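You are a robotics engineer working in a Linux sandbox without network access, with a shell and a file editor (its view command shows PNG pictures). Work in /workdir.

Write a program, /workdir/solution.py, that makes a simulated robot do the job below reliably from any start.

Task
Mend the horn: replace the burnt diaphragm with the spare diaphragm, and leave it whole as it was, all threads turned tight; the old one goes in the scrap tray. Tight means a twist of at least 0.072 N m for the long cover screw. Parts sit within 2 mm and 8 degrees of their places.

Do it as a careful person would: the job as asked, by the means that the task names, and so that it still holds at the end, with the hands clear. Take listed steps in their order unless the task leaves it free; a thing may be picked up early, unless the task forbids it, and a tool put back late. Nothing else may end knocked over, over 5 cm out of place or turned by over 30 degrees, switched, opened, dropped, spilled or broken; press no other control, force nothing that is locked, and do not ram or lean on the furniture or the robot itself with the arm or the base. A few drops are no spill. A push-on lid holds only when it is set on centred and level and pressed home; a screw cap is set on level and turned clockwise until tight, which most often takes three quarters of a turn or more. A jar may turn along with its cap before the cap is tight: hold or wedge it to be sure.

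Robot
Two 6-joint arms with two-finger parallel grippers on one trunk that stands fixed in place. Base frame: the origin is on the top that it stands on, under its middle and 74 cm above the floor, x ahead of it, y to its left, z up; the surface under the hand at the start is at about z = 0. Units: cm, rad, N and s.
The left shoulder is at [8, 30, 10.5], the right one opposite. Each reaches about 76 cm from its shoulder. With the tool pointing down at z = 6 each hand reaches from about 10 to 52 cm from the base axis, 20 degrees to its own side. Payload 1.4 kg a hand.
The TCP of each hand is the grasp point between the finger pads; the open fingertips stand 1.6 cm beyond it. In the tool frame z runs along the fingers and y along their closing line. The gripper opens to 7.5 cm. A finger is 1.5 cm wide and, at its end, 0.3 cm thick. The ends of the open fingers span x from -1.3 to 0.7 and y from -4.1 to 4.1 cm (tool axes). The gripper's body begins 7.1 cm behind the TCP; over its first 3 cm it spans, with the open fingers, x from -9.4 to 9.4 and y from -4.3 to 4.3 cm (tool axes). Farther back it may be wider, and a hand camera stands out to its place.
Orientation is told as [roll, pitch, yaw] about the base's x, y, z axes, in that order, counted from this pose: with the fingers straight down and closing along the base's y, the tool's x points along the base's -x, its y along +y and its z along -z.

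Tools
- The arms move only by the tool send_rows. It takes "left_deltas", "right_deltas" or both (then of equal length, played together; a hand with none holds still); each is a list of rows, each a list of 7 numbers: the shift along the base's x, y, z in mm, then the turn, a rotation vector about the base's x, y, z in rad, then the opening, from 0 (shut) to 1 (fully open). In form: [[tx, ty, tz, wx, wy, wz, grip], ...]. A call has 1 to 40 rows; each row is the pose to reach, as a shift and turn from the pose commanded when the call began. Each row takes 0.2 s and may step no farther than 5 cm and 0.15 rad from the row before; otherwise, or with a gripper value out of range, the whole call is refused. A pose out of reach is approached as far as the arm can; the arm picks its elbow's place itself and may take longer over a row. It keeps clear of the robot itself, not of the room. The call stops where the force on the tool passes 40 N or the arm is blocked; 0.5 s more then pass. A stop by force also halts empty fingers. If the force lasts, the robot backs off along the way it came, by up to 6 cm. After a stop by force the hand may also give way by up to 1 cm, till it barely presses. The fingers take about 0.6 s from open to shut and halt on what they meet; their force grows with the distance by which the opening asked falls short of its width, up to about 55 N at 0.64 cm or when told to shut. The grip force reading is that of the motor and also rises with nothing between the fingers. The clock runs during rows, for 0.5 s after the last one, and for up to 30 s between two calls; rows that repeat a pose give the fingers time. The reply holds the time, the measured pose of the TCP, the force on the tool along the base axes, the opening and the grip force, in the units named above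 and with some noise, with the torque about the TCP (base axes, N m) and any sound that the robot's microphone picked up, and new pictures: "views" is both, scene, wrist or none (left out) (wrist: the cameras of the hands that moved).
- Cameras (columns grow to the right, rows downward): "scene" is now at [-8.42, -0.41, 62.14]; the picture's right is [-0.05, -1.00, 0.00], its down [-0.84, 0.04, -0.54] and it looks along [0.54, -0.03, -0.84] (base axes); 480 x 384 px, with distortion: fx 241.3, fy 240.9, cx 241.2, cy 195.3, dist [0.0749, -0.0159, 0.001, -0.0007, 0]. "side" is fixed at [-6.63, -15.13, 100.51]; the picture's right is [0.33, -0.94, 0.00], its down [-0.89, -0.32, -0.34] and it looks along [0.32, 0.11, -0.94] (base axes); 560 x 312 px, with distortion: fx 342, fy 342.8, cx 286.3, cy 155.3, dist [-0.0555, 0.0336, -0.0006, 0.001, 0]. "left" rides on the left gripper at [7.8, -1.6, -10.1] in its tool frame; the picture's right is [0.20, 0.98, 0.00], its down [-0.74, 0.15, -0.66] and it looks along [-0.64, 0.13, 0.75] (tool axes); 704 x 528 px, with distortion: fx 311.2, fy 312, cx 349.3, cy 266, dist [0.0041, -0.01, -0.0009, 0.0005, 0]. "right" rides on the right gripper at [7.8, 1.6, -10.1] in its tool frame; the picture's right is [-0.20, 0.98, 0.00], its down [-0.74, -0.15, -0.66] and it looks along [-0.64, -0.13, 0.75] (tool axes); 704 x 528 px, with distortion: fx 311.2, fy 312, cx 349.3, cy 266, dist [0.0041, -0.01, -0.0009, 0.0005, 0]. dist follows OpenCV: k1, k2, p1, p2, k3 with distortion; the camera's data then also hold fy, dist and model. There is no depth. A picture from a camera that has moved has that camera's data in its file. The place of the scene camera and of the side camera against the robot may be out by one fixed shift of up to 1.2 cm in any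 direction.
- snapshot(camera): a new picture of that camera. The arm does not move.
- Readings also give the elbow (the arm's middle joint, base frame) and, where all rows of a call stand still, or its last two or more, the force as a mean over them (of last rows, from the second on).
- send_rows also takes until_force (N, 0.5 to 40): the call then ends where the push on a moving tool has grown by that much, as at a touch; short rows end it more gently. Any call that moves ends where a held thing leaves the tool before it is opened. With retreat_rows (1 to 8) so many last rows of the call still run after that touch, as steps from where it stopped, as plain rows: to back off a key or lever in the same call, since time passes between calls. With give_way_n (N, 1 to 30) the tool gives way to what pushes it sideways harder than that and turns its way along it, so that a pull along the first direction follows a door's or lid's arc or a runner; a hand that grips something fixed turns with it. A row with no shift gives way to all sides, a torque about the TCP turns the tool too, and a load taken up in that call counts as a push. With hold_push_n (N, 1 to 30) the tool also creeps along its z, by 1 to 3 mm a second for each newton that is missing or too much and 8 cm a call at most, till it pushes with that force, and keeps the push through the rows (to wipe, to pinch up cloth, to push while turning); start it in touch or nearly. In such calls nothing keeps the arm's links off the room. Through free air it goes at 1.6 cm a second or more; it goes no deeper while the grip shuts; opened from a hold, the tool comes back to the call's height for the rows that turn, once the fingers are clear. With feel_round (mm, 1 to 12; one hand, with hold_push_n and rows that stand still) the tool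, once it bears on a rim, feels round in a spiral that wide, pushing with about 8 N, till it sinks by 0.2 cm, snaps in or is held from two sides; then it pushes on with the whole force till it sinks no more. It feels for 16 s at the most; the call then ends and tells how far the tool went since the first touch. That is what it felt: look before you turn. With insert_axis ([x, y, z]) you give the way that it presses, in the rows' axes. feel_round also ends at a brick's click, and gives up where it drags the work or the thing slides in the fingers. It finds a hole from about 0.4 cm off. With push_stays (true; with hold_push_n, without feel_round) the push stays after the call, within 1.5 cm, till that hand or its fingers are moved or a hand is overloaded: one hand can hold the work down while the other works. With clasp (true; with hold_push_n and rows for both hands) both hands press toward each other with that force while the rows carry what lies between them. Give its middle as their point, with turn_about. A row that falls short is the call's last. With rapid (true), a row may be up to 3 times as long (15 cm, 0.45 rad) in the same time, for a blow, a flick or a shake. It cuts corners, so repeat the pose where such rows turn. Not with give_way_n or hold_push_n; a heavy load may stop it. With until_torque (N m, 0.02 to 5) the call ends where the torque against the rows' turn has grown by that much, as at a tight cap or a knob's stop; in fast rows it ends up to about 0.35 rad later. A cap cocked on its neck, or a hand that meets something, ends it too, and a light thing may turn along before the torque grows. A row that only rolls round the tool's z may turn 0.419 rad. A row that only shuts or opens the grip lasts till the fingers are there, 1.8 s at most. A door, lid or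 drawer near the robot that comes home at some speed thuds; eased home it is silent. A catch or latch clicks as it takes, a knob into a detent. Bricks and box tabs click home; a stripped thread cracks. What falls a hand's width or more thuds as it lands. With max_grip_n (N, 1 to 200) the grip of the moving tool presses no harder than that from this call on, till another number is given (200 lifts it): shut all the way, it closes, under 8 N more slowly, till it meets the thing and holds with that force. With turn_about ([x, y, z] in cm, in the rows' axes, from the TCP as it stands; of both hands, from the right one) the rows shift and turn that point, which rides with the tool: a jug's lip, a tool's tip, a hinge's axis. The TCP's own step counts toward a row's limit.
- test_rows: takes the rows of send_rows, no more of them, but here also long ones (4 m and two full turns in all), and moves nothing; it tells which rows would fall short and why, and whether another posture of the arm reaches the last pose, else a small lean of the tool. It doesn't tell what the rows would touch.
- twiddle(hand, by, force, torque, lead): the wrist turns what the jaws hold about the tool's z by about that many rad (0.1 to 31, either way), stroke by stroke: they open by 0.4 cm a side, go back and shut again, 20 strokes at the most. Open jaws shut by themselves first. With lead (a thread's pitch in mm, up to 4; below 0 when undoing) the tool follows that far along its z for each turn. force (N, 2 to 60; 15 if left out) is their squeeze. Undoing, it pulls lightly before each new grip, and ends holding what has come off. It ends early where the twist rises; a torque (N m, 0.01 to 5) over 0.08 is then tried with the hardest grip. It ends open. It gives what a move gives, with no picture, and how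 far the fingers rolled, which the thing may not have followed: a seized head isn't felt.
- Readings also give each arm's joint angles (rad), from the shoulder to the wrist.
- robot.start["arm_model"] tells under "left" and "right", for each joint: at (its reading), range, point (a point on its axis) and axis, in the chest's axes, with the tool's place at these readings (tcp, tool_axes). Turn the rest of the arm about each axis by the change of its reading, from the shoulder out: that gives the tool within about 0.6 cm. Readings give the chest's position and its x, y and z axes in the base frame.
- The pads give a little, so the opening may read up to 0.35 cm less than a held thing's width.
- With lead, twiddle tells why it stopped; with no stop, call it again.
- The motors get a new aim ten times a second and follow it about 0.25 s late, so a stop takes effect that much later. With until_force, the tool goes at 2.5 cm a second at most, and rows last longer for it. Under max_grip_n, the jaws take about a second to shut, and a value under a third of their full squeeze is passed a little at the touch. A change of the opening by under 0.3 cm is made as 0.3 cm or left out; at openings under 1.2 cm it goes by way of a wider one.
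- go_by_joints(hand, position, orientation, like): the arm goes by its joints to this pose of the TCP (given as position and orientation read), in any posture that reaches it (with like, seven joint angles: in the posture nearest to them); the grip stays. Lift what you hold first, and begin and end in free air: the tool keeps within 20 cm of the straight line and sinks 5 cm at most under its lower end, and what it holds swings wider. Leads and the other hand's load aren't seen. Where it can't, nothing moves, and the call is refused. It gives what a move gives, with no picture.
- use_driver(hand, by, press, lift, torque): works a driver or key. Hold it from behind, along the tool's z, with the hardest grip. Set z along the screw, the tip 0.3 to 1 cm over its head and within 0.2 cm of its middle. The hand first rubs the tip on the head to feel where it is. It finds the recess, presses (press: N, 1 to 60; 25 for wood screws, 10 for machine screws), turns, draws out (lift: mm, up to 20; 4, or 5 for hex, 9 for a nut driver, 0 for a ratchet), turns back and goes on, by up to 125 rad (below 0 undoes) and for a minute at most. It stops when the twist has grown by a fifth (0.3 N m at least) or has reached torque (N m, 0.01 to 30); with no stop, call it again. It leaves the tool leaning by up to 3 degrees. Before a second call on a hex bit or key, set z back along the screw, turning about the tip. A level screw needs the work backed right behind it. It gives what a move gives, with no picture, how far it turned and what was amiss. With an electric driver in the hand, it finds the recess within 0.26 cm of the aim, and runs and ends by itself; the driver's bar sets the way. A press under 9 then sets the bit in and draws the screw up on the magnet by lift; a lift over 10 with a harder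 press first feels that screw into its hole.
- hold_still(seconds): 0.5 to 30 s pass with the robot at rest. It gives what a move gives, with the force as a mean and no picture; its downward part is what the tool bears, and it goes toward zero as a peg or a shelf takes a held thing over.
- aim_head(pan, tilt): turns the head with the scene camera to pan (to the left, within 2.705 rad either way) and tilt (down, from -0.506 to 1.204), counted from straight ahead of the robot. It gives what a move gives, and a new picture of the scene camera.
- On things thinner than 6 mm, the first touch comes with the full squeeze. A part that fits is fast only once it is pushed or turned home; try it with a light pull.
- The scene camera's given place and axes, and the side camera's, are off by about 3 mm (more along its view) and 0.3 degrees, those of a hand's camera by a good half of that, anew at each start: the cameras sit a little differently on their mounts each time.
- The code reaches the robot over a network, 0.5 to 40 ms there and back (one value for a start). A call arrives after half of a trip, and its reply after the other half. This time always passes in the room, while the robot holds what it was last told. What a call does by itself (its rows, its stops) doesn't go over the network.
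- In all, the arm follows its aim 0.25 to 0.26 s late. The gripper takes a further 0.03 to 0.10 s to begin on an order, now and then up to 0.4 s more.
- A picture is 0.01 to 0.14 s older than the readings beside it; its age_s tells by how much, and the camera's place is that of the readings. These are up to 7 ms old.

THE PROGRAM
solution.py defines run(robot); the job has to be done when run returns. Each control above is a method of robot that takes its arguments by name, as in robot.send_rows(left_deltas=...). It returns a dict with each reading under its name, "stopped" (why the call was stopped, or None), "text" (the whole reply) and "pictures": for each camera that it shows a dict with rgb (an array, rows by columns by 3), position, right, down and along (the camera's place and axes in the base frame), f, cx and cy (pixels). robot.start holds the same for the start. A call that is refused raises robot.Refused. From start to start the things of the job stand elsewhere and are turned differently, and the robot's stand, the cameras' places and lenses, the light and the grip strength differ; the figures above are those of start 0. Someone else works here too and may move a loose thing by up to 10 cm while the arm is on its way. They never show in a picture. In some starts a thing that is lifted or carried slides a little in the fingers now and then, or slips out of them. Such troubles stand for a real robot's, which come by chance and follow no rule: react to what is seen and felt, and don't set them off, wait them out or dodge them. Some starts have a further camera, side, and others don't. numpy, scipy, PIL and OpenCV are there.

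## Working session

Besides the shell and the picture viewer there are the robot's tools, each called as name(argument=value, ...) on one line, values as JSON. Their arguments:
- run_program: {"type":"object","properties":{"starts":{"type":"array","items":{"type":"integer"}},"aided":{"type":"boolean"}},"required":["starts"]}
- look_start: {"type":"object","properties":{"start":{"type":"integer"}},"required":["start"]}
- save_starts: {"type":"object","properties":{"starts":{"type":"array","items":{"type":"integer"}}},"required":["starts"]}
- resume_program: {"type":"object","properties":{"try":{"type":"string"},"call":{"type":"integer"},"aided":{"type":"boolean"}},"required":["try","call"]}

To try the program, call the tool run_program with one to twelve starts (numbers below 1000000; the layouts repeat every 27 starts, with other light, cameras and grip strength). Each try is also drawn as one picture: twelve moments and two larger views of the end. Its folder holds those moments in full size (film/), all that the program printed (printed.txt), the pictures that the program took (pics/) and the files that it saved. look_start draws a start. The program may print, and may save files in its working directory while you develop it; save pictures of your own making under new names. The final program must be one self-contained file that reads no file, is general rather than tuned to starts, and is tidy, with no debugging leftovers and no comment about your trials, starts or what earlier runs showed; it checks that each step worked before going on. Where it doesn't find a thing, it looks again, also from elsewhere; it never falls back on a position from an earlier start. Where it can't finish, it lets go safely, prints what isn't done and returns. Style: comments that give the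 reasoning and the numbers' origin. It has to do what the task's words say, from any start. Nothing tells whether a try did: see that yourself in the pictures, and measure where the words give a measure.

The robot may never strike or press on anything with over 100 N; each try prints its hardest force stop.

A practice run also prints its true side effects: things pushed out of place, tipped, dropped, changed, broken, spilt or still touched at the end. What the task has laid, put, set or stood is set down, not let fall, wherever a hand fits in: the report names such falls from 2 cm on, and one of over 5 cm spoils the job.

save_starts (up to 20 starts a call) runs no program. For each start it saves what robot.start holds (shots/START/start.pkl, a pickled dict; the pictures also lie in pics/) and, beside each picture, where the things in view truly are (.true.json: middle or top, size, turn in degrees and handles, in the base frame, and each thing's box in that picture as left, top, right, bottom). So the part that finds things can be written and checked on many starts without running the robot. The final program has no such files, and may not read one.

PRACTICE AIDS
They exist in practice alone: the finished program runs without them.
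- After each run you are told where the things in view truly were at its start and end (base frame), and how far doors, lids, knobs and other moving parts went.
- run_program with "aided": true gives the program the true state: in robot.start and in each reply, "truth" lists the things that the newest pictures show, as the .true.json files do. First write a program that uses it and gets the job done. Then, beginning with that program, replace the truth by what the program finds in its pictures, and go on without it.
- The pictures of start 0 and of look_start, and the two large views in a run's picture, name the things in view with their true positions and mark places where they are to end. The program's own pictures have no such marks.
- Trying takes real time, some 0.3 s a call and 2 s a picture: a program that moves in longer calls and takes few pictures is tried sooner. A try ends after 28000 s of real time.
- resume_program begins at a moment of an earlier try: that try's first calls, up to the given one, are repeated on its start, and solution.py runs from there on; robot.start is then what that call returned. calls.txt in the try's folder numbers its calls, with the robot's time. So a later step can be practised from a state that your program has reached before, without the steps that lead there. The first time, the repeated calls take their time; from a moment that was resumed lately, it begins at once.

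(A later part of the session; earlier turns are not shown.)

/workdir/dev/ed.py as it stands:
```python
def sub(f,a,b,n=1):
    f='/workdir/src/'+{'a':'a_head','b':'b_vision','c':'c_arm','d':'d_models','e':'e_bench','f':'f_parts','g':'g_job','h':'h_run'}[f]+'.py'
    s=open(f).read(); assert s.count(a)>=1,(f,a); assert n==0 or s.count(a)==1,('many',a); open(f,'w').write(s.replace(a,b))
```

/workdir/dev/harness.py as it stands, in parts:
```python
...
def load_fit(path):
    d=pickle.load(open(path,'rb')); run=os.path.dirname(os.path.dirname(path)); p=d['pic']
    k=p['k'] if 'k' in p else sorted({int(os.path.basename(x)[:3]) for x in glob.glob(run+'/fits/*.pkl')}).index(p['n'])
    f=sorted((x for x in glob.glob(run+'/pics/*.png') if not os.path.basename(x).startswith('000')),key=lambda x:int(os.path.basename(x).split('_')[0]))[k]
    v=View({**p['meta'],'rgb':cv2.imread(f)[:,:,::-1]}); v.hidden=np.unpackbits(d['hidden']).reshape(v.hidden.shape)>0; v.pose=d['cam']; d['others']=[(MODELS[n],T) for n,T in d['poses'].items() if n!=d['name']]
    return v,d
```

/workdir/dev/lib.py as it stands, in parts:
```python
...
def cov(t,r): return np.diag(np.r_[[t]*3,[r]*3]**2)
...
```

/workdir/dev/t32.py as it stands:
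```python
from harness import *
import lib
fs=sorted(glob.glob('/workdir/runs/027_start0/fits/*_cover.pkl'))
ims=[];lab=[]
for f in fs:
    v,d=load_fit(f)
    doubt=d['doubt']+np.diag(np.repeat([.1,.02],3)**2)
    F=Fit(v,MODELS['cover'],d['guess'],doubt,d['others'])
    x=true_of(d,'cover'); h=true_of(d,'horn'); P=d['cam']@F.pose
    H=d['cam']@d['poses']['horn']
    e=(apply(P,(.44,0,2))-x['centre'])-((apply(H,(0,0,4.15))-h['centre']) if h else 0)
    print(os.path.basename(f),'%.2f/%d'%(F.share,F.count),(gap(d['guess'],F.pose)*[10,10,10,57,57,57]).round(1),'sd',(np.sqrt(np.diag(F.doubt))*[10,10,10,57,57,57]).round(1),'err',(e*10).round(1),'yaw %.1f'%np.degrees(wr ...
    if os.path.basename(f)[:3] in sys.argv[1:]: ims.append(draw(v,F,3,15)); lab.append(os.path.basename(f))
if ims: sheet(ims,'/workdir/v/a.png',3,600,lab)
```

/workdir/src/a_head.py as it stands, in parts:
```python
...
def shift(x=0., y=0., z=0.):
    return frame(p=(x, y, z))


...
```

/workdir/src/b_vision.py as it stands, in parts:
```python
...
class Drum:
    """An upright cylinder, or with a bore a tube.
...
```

View /workdir/v/a.png

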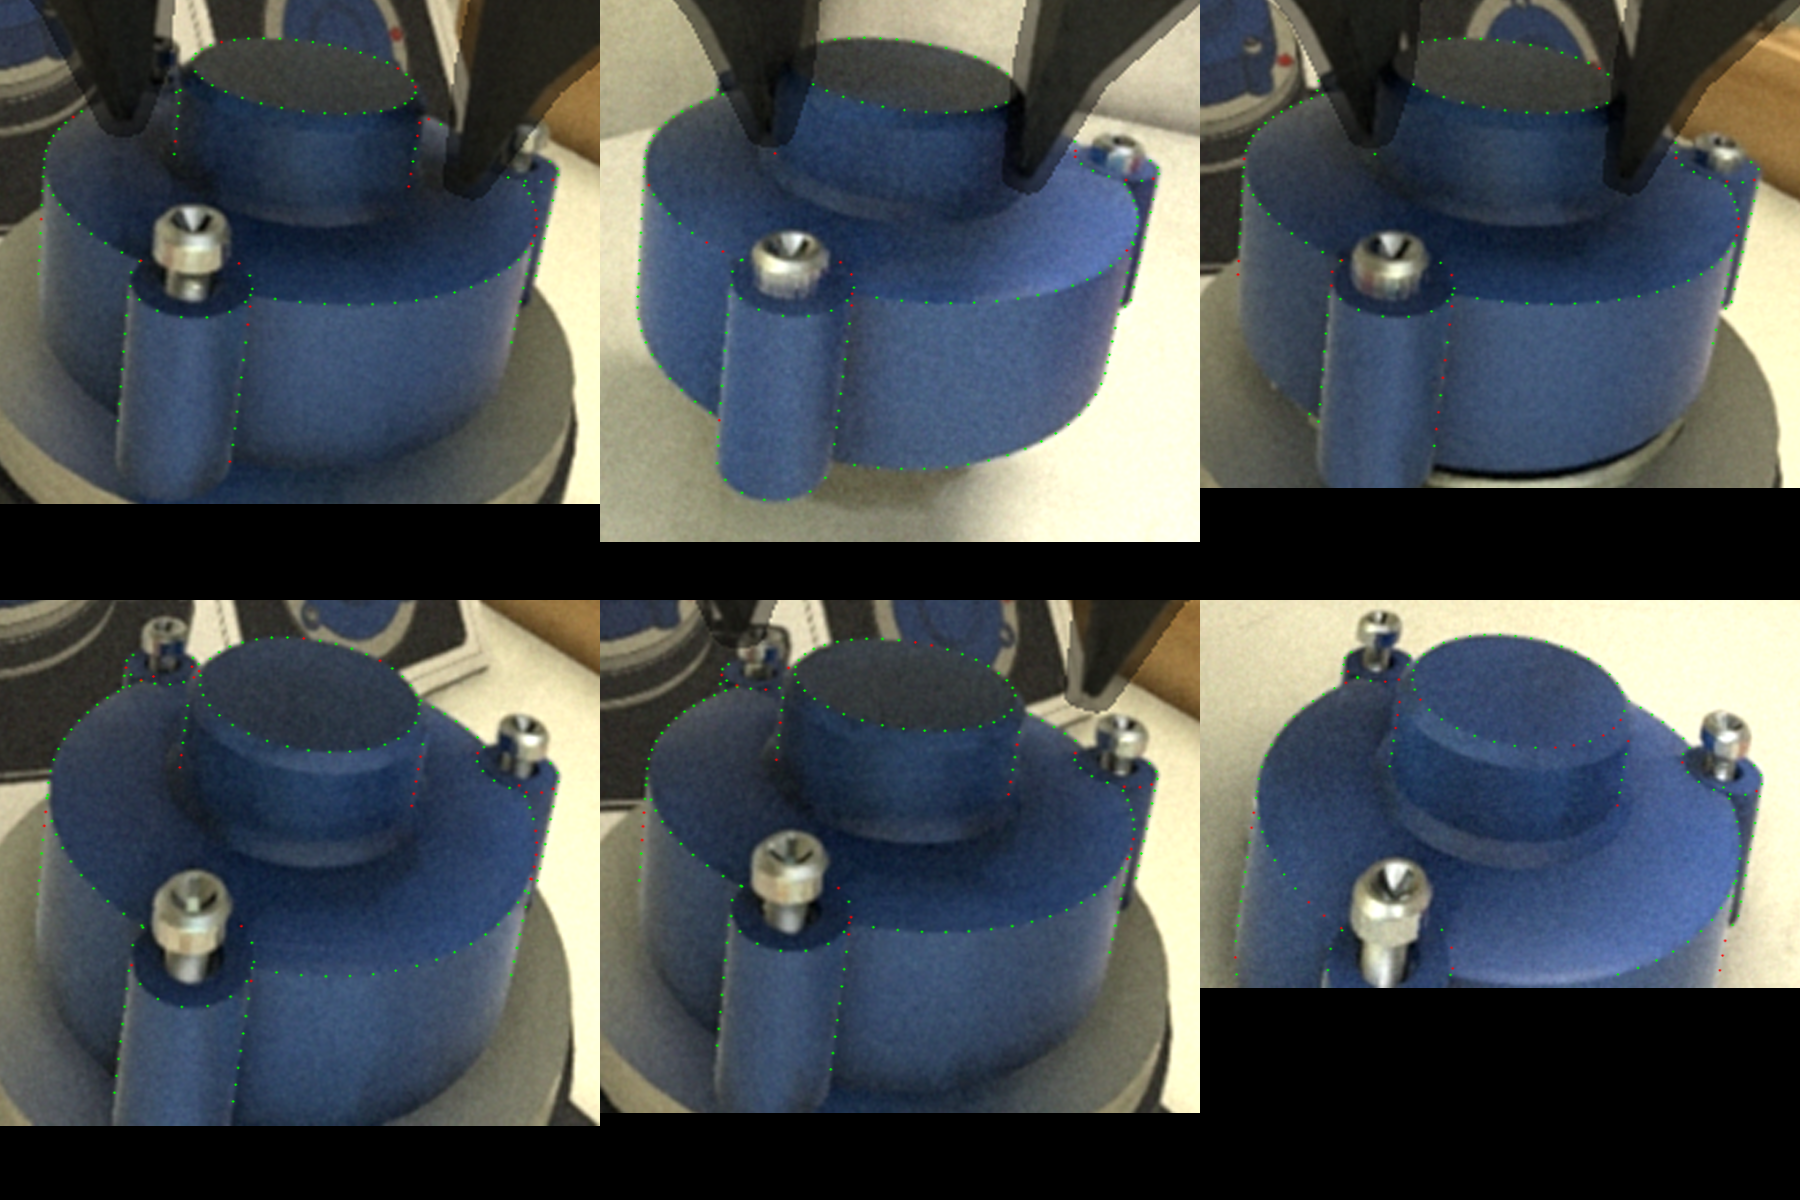

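```bash
cd /workdir/dev; python - <<'E'
import ed
ed.sub('d',"""COVER = [Drum('blue', 3.91, (0, 2.41)), Drum('blue', 1.9, (2.2, 3.95)),
         *[Drum('blue', .7, (0, 2.5), at) for at in BOLTS],
         *[Drum('chrome', .42, (2.5, 2.82), at, edges='') for at in BOLTS]]""",
"""COVER = [Drum('blue', 3.97, (0, 2.42)), Drum('blue', 1.96, (2.2, 3.75), edges='s'),
         Drum('blue', 1.81, (3, 4.02), edges='t'), *[Drum('blue', .74, (0, 2.5), at) for at in BOLTS],
         *[Drum('chrome', .45, (2.5, 3.3), at, edges='') for at in BOLTS]]""")
ed.sub('d',"""        Drum('red', .36,""","""        Drum('steel', 3.45, (PLATE, PLATE + .35), bore=2.94, edges=''),
        Drum('red', .36,""")
E
cat > t34.py <<'E'
from harness import *
rng=np.random.default_rng(0)
for name in sys.argv[2:]:
    fs=sorted(glob.glob('/workdir/runs/%03d_*/fits/*_%s.pkl'%(int(sys.argv[1]),name))); R=[];W=[];N=[]
    for f in fs[::max(1,len(fs)//20)]:
        v,d=load_fit(f); S=MODELS[d['name']]
        F=Fit(v,S,d['fit'],cov(.1,.02),d['others']); R.append(F.share)
        for k in range(3):
            a=rng.uniform(0,6.3); off=shift(np.cos(a),np.sin(a),0)
            G=Fit(v,S,d['fit']@shift(9*np.cos(a),9*np.sin(a),0),cov(.5,.15),d['others'])
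            if G.count>=18: W.append(G.share)
            G=Fit(v,S,d['fit']@shift(.6*np.cos(a),.6*np.sin(a),0),cov(.05,.01),d['others'])
            if G.count>=18 and np.linalg.norm(gap(F.pose,G.pose)[:3])>.3: N.append(G.share)
    print(name,'right',np.sort(R).round(2),'\n  absent',np.sort(W)[-10:].round(2),'\n  6mm off',np.sort(N)[-10:].round(2))
E
python t34.py 27 cover ring spare burnt horn; python t32.py | cut -c1-150
```

```text
cover right [0.82 0.82 0.82 0.82 0.82 0.83 0.83 0.84 0.84 0.84 0.84 0.85 0.85 0.85 0.86 0.86 0.87 0.89 0.89 0.9  0.9  0.92] 
  absent [0.34 0.34 0.34 0.35 0.38 0.39 0.4  0.43 0.43 0.49] 
  6mm off [0.34 0.34 0.34 0.34 0.35 0.35 0.36 0.37 0.37 0.41]
ring right [0.56 0.66 0.66 0.69 0.71 0.72 0.73 0.73 0.73 0.74 0.75 0.76 0.76 0.77 0.79 0.8  0.81 0.81 0.83 0.83 0.83 0.84 0.84 0.84 0.85 0.85 0.87] 
  absent [0.41 0.42 0.43 0.45 0.45 0.46 0.47 0.53 0.55 0.58] 
  6mm off [0.34 0.34 0.34 0.34 0.35 0.36 0.36 0.37 0.38 0.42]
spare right [0.42 0.6  0.61 0.67 0.68 0.7  0.74 0.82 0.84 0.89 0.92] 
  absent [0.19 0.22 0.23 0.24 0.27 0.29 0.33 0.35 0.44 0.56] 
  6mm off [0.2  0.2  0.2  0.21 0.23 0.23 0.24 0.29 0.31 0.36]
burnt right [0.59 0.62 0.69 0.76 0.85 0.87] 
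  absent [0.15 0.15 0.16 0.17 0.19 0.29 0.31 0.37 0.39 0.5 ] 
  6mm off [0.2  0.2  0.21 0.24 0.26 0.28 0.28 0.31 0.32 0.35]
horn right [0.06 0.37 0.92 0.92 0.96 0.97 0.97 0.98 0.98 0.98 0.98 0.99 0.99 0.99 0.99 0.99 0.99 0.99 0.99 0.99 0.99 0.99 1.   1.   1.  ] 
  absent [0.13 0.14 0.18 0.2  0.2  0.22 0.22 0.23 0.26 0.29] 
  6mm off [0.43 0.44 0.47 0.47 0.51 0.53 0.56 0.58 0.6  0.64]
157_cover.pkl 0.84/151 [ 0.4 -0.1  0.   0.4  0.2 -0. ] sd [0.2 0.2 0.1 0.2 0.2 0.1] err [ 1.2 -0.4  0.5] yaw -0.7 tilt 0.8 0
159_cover.pkl 0.84/147 [-0.2 -0.5 -0.6  0.6  0.2  0. ] sd [0.2 0.2 0.1 0.1 0.1 0.1] err [ 0.8 -0.7 -0. ] yaw -0.5 tilt 0.9 0
161_cover.pkl 0.85/132 [ 0.  -0.4 -0.3  0.5  0.3  0.1] sd [0.2 0.2 0.1 0.2 0.2 0.1] err [ 0.9 -0.5  0.1] yaw -0.5 tilt 0.8 0
166_cover.pkl 0.86/151 [ 0.7 -0.7 -0.4  0.4  0.2  0.1] sd [0.1 0.1 0.1 0.1 0.1 0.1] err [ 1.7 -0.2  0.8] yaw -0.5 tilt 3.6 4
168_cover.pkl 0.90/164 [ 0.9 -0.9 -0.7  0.1  0.2 -0.2] sd [0.1 0.1 0.1 0.1 0.1 0.1] err [ 3.5  7.6 -3.1] yaw 0.7 tilt 9.0 10
177_cover.pkl 0.82/155 [ 0.9 -1.4 -3.8  1.5  0.3 -0.2] sd [0.1 0.1 0.1 0.1 0.1 0.1] err [ 1.8  6.9 -3.2] yaw 0.3 tilt 1.5 0
342_cover.pkl 0.84/184 [-1.1  1.5 -3.4  1.1  0.4  0.4] sd [0.1 0.2 0.2 0.2 0.2 0.1] err [-6.9  6.6 -3.5] yaw 0.5 tilt 1.3 0
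345_cover.pkl 0.82/128 [ 0.8 -1.7  0.5  0.7 -0.1  0.8] sd [0.1 0.2 0.1 0.1 0.1 0.2] err [-3.5  6.6  0.5] yaw 0.9 tilt 0.8 0
347_cover.pkl 0.82/177 [ 0.3 -0.5 -0.9  0.8  0.1  0.3] sd [0.1 0.1 0.1 0.1 0.1 0.1] err [-4.7  6.6 -1. ] yaw 0.4 tilt 1.0 0
349_cover.pkl 0.84/165 [ 0.6 -0.3 -0.6  0.7 -0.1  0.4] sd [0.1 0.1 0.1 0.1 0.1 0.1] err [-4.9  6.9 -0.7] yaw 0.6 tilt 0.9 0
354_cover.pkl 0.92/167 [ 0.3 -0.8 -0.6  0.6  0.1  0.1] sd [0.1 0.1 0.1 0.1 0.1 0.1] err [5.7 8.  0.9] yaw 0.8 tilt 8.5 9
356_cover.pkl 0.89/157 [ 0.8 -0.7 -0.6  0.4  0.   0. ] sd [0.1 0.1 0.1 0.1 0.1 0.1] err [ 2.3 -0.6  2.2] yaw 0.2 tilt 4.2 4
358_cover.pkl 0.85/147 [ 0.8 -0.5 -0.4  0.2 -0.2 -0.1] sd [0.1 0.1 0.1 0.1 0.1 0.1] err [ 1.5 -0.8 -0.2] yaw -0.6 tilt 3.1 4
360_cover.pkl 0.87/123 [ 0.7 -0.4 -0.4  0.3  0.  -0. ] sd [0.2 0.2 0.1 0.2 0.1 0.1] err [ 0.9 -0.9  0.5] yaw -0.4 tilt 0.7 1
365_cover.pkl 0.82/118 [ 0.5 -0.3 -0.4  0.3  0.1  0.1] sd [0.1 0.2 0.1 0.2 0.1 0.1] err [ 0.6 -0.2  0.2] yaw -0.8 tilt 0.8 1
369_cover.pkl 0.83/113 [-0.5  1.9 -2.   1.8 -0.1  3. ] sd [0.2 0.2 0.1 0.2 0.1 0.1] err [1.5 0.5 0. ] yaw -0.4 tilt 1.7 1
373_cover.pkl 0.85/154 [ 0.7  1.5 -4.4  0.7 -0.3  1. ] sd [0.2 0.2 0.1 0.1 0.1 0.1] err [0.6 0.1 0.7] yaw -0.4 tilt 0.7 0
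379_cover.pkl 0.83/142 [ 0.2  1.1 -5.1  0.8 -0.2  0.9] sd [0.2 0.2 0.1 0.2 0.1 0.1] err [ 0.1 -0.4 -0.1] yaw -0.5 tilt 0.9 0
381_cover.pkl 0.86/150 [ 0.6  0.3 -1.6  0.6  0.   0.3] sd [0.2 0.2 0.1 0.2 0.1 0.1] err [ 0.6 -0.2  0.2] yaw -0.3 tilt 0.8 0
383_cover.pkl 0.83/129 [ 0.5  0.4 -1.7  0.5  0.1  0.2] sd [0.2 0.2 0.1 0.2 0.1 0.1] err [ 0.6 -0.1  0.1] yaw -0.4 tilt 0.8 0
390_cover.pkl 0.89/159 [ 1.  -0.8 -2.7 -0.7 -0.6  1.6] sd [0.1 0.1 0.1 0.1 0.1 0.1] err [-11.7  15.9   0.9] yaw 0.2 tilt 5.6 6
392_cover.pkl 0.89/156 [ 0.8 -0.6 -0.6  0.3 -0.  -0. ] sd [0.1 0.1 0.1 0.1 0.1 0.1] err [-10.8  16.1   0.3] yaw -0.1 tilt 4.1 5
```

```bash
cd /workdir; grep -h "^ *[.X]w\? [0-9]" runs/026_start0/printed.txt | awk '{print $2,$3,$4,$5,$6}' | tr '\n' ';' | cut -c1-3000; echo; sed -n '/=== STEP 3/,/=== STEP 4/p' runs/026_start0/printed.txt | grep -v "^ *[.X]w\? [0-9]" | cut -c1-170 | head -90
```

```text
12 l horn 0.99/190 step;15 r horn 1.00/121 step;17 r spare diaphragm 0.80/144;19 r tool block 1.00/39;21 r tool block 1.00/74;21 r driver 0.94/179 step;23 r tool block 0.98/50;23 r driver 0.94/174 step;25 r tool block 0.97/33;25 r driver 0.97/182 step;29 r driver 0.99/114 step;29 r tool block 1.00/32;34 r driver 0.99/112 step;36 l horn 0.98/112 step;39 r driver 0.97/123 step;41 l horn 0.99/208 step;41 l driver 0.88/88 step;44 l horn 0.99/215 step;44 l driver 1.00/84 step;55 l horn 0.99/215 step;55 l driver 0.98/72 step;66 l horn 0.99/215 step;66 l driver 0.98/69 step;69 l horn 0.99/215 step;69 l driver 0.98/63 step;74 l horn 0.99/215 step;74 l driver 0.95/62 step;85 l horn 0.99/215 step;85 l driver 0.95/67 step;91 r driver 0.96/113 step;93 l horn 0.99/196 step;93 l driver 1.00/72 step;96 l horn 0.98/208 step;96 l driver 0.93/95 step;101 l horn 0.98/207 step;101 l driver 0.91/87 step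;106 l horn 0.99/207 step;106 l driver 0.93/90 step;117 l horn 0.98/206 step;117 l driver 0.89/87 step;123 r driver 0.94/84 step;125 l horn 0.98/220 step;125 l driver 0.85/91 step;128 l horn 0.98/204 step;128 l driver 1.00/96 step;133 l horn 0.98/205 step;133 l driver 1.00/91 step;138 l horn 0.99/205 step;138 l driver 1.00/100 step;149 l horn 0.98/204 step;149 l driver 1.00/98 step;157 l horn 1.00/34 step;157 l cover 0.93/51 step;159 l horn 0.98/90 step;159 l cover 0.41/24 step;161 l horn 0.99/134 step;161 l cover 0.24/12 step;166 l cover 0.59/40 step;166 l horn 0.95/91 step;168 l cover 0.97/91 step;177 l cover 0.71/60 step;181 l horn 0.84/64 step;181 l ring 0.24/47 step;183 l horn 0.92/106 step;183 l ring 0.27/52 step;185 l horn 0.94/169 step;185 l ring 0.30/58 step;193 l horn 0.99/225 step;196 l horn 0.98/50 step;196 l ring 0.76/93 step;198 l horn 0.97/174 step;198 l ring 0.29/48 step;200 l horn 0.98/166 step;200 l ring 0.32/63 step;208 l horn 0.99/227 step;211 l horn 0.98/44 step;211 l ring 0.34/60 step;213 l horn 0.97/116 step;213 l ring 0.32/62 step;215 l horn 0.98/161 step;215 l ring 0.40/78 step;223 l horn 0.99/223 step;226 l horn 0.98/53 step;226 l ring 0.38/73 step;228 l horn 0.98/123 step;228 l ring 0.75/89 step;230 l horn 0.96/175 step;230 l ring 0.32/63 step;238 l horn 0.99/222 step;241 l horn 1.00/68 step;241 l ring 0.42/75 step;243 l horn 0.98/167 step;243 l ring 0.54/83 step;245 l horn 0.97/175 step;245 l ring 0.85/72 step;252 l ring 0.42/78 step;252 l horn 0.93/143 step;254 l ring 0.46/81 step;263 l ring 0.61/137 step;266 l scrap tray 0.52/43;269 l horn 0.99/122 step;269 l burnt diaphragm 0.12/18;271 l horn 0.97/158 step;271 l burnt diaphragm 0.61/50;273 l horn 0.94/204 step;273 l burnt diaphragm 0.14/19;282 l horn 0.99/231 step;284 l scrap tray 1.00/71;287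 l horn 0.98/120 step;287 l burnt diaphragm 0.12/16;289 l horn 0.98/171 step;289 l burnt diaphragm 0.09/12;291 l horn 0.98/181 step;291 l burnt diaphragm 0.11/15;300 l horn 0.99/235 step;302 l scrap tray 0.76/73;305 l horn 0.99/114 step;305 l burnt diaphragm 0.11/15;307 l horn 0.97/170 step;307 l burn

=== STEP 3 undo the cover screws call 34 t 78.5 real 52
> inspect(horn, left) #34 t78
> drive(2, 10.70, 11.10) #37 t90
 > aim_driver(2, 11.45, (0,0)) #37 t90
  = right.settle([ 35.67 -13.09  27.84], (0.05,0.05,0.25), 0.03, [12.07 -0.04 11.13]) False at [ 35.52 -13.04  27.85] w 4.16 F [1.5, 0.6, -2.9] calls 10
  = right.settle([ 35.65 -13.1   27.84], (0.05,0.05,0.25), 0.03, [12.07 -0.04 11.12]) False at [ 35.49 -13.1   27.89] w 4.16 F [2.5, 1.1, -2.0] calls 10
  = right.settle([ 35.63 -13.1   27.84], (0.05,0.05,0.25), 0.03, [12.07 -0.04 11.13]) True at [ 35.32 -13.17  27.84] w 4.16 F [1.8, 1.1, -1.1] calls 2
 < aim_driver True
 > run_driver(2, 10.70) #69 t128
  = right.dip(-1.10, [12.07 -0.04 11.12]) 0.31 at [ 35.8  -12.98  26.79] w 4.16 F [-1.8, -2.1, -1.6] calls 3
  p (2, 4, 4) tip [ 35.09 -13.49  10.36] F [1.8, 0.1, 1.9] [-0.02, 0.01, 0.02]
  p (6, 6) tip [ 35.09 -13.49  10.48] F [2.5, 0.5, 4.6] [-0.01, 0.0, 0.04]
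  p (8, 8) tip [ 35.05 -13.51  10.45] F [0.9, 1.3, 4.1] [0.05, -0.06, 0.02]
  p (10, 10) tip [ 35.07 -13.45  10.38] F [0.6, -0.3, 7.0] [-0.06, 0.02, 0.0]
  p (12, 12) tip [ 35.04 -13.46  10.43] F [-2.0, 0.6, 8.6] [-0.04, 0.21, 0.0]
  p (14, 14) tip [ 34.96 -13.46  10.52] F [-0.8, -1.3, 11.2] [-0.05, 0.25, -0.04]
  p (14, 14) tip [ 34.98 -13.48  10.7 ] F [-1.1, 0.3, 11.0] [-0.01, 0.16, -0.04]
  p (14, 14) tip [ 35.   -13.47  10.69] F [-0.9, -0.6, 10.0] [-0.02, 0.12, 0.04]
  p (14, 14) tip [ 34.99 -13.44  10.69] F [-0.3, -0.7, 10.4] [-0.07, 0.11, -0.03]
  p (14, 14) tip [ 34.99 -13.44  10.69] F [-0.6, -1.3, 10.5] [-0.04, 0.11, 0.01]
  p (10, 7, 5, 5) tip [ 35.1  -13.47  10.74] F [-1.1, -0.8, 2.1] [-0.06, 0.08, -0.02]
  p (3, 0, 0) tip [ 35.21 -13.58  10.82] F [0.7, -1.6, -3.9] [-0.07, 0.07, 0.08]
  = right.dip(1.47, [12.07 -0.04 11.12]) 0.05 at [ 35.07 -13.52  28.79] w 4.16 F [1.5, 0.7, -0.2] calls 3
 < run_driver 10.81
> drive(0, 10.70, 11.10) #89 t148
 > aim_driver(0, 11.45, (0,0)) #89 t148
  = right.settle([41.75 -9.68 27.81], (0.05,0.05,0.25), 0.03, [12.03 -0.03 11.15]) True at [41.73 -9.67 27.78] w 4.16 F [-0.2, 0.3, -2.0] calls 4
 < aim_driver True
 > run_driver(0, 10.70) #101 t166
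  = right.dip(-1.13, [12.04 -0.03 11.14]) 0.06 at [42.16 -9.35 26.76] w 4.16 F [-4.5, -1.8, -4.2] calls 3
  p (2, 4, 4) tip [41.07 -9.91 10.46] F [1.7, 0.6, -0.4] [0.11, -0.11, -0.04]
  p (6, 6) tip [41.02 -9.87 10.45] F [2.1, 0.9, 1.2] [0.12, -0.17, -0.02]
  p (8, 8) tip [41.02 -9.87 10.44] F [-0.2, -1.3, 6.0] [-0.11, 0.17, -0.03]
  p (10, 10) tip [41.04 -9.89 10.39] F [-1.8, -1.5, 8.0] [-0.17, 0.27, -0.04]
  p (12, 12) tip [41.04 -9.83 10.5 ] F [-0.7, -0.5, 10.8] [-0.18, 0.32, -0.03]
  p (14, 14) tip [40.97 -9.88 10.61] F [-1.8, 0.4, 12.0] [-0.12, 0.34, -0.06]
  p (14, 14) tip [40.97 -9.92 10.66] F [-1.1, -0.6, 10.4] [-0.03, 0.13, -0.01]
  p (14, 14) tip [40.97 -9.92 10.66] F [-0.7, -0.1, 8.7] [-0.08, 0.11, -0.02]
  p (14, 14) tip [40.97 -9.92 10.66] F [-1.4, 0.1, 10.7] [-0.06, 0.18, 0.0]
  p (14, 14) tip [40.97 -9.92 10.66] F [-1.1, 0.2, 9.8] [-0.01, 0.15, -0.02]
  p (10, 7, 5, 5) tip [41.08 -9.92 10.73] F [-2.7, -1.9, -0.7] [-0.03, 0.07, -0.01]
  p (3, 0, 0) tip [41.12 -9.93 10.79] F [1.0, 1.7, 0.1] [-0.09, 0.1, 0.03]
  = right.dip(1.48, [12.04 -0.03 11.14]) 0.12 at [41.57 -9.75 28.52] w 4.16 F [0.8, -0.3, -4.2] calls 3
 < run_driver 10.78
> drive(1, 10.70, 11.10) #121 t187
 > aim_driver(1, 11.45, (0,0)) #121 t187
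  = right.settle([35.58 -5.97 27.85], (0.05,0.05,0.25), 0.03, [12.07 -0.01 11.11]) True at [35.58 -5.82 27.86] w 4.16 F [1.5, 1.9, -1.5] calls 4
 < aim_driver True
 > run_driver(1, 10.70) #133 t205
  = right.dip(-1.11, [12.07 -0.01 11.11]) 0.25 at [35.92 -5.54 26.8 ] w 4.16 F [-1.2, -1.9, -2.1] calls 3
  p (2, 4, 4) tip [34.94 -6.42 10.51] F [-1.8, -2.7, -4.0] [0.12, -0.11, 0.05]
  p (6, 6) tip [34.94 -6.47 10.53] F [-0.1, -1.4, -0.4] [0.09, -0.09, 0.04]
  p (8, 8) tip [34.91 -6.38 10.54] F [-0.2, -0.7, 2.3] [0.07, -0.1, -0.02]
  p (10, 10) tip [34.91 -6.37 10.47] F [-0.6, -0.9, 7.2] [-0.19, 0.19, -0.03]
  p (12, 12) tip [34.91 -6.37 10.57] F [-0.7, -0.7, 9.6] [-0.19, 0.18, -0.03]
  p (14, 14) tip [34.8  -6.39 10.66] F [-1.0, -0.4, 10.9] [-0.2, 0.29, -0.03]
  p (14, 14) tip [34.83 -6.43 10.82] F [0.0, 0.6, 8.4] [-0.02, 0.08, 0.02]
  p (14, 14) tip [34.82 -6.41 10.82] F [-1.0, -0.4, 7.6] [-0.06, 0.05, 0.0]
  p (14, 14) tip [34.83 -6.43 10.82] F [-0.5, -0.1, 9.4] [-0.03, 0.03, 0.01]
  p (14, 14) tip [34.82 -6.41 10.82] F [-1.5, -0.2, 9.1] [-0.05, 0.07, -0.03]
  p (10, 7, 5, 5) tip [35.01 -6.44 10.83] F [0.1, -0.3, 1.1] [-0.07, 0.1, 0.03]
  p (3, 0, 0) tip [35.19 -6.53 10.87] F [-0.2, -1.4, -3.3] [0.05, -0.01, 0.04]
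  = right.dip(1.45, [12.07 -0.01 11.11]) 0.03 at [35.47 -6.12 28.65] w 4.16 F [0.4, 0.4, -2.4] calls 3
 < run_driver 10.86
=== STEP 4 take off the cover call 154 t 230.4 real 276
```

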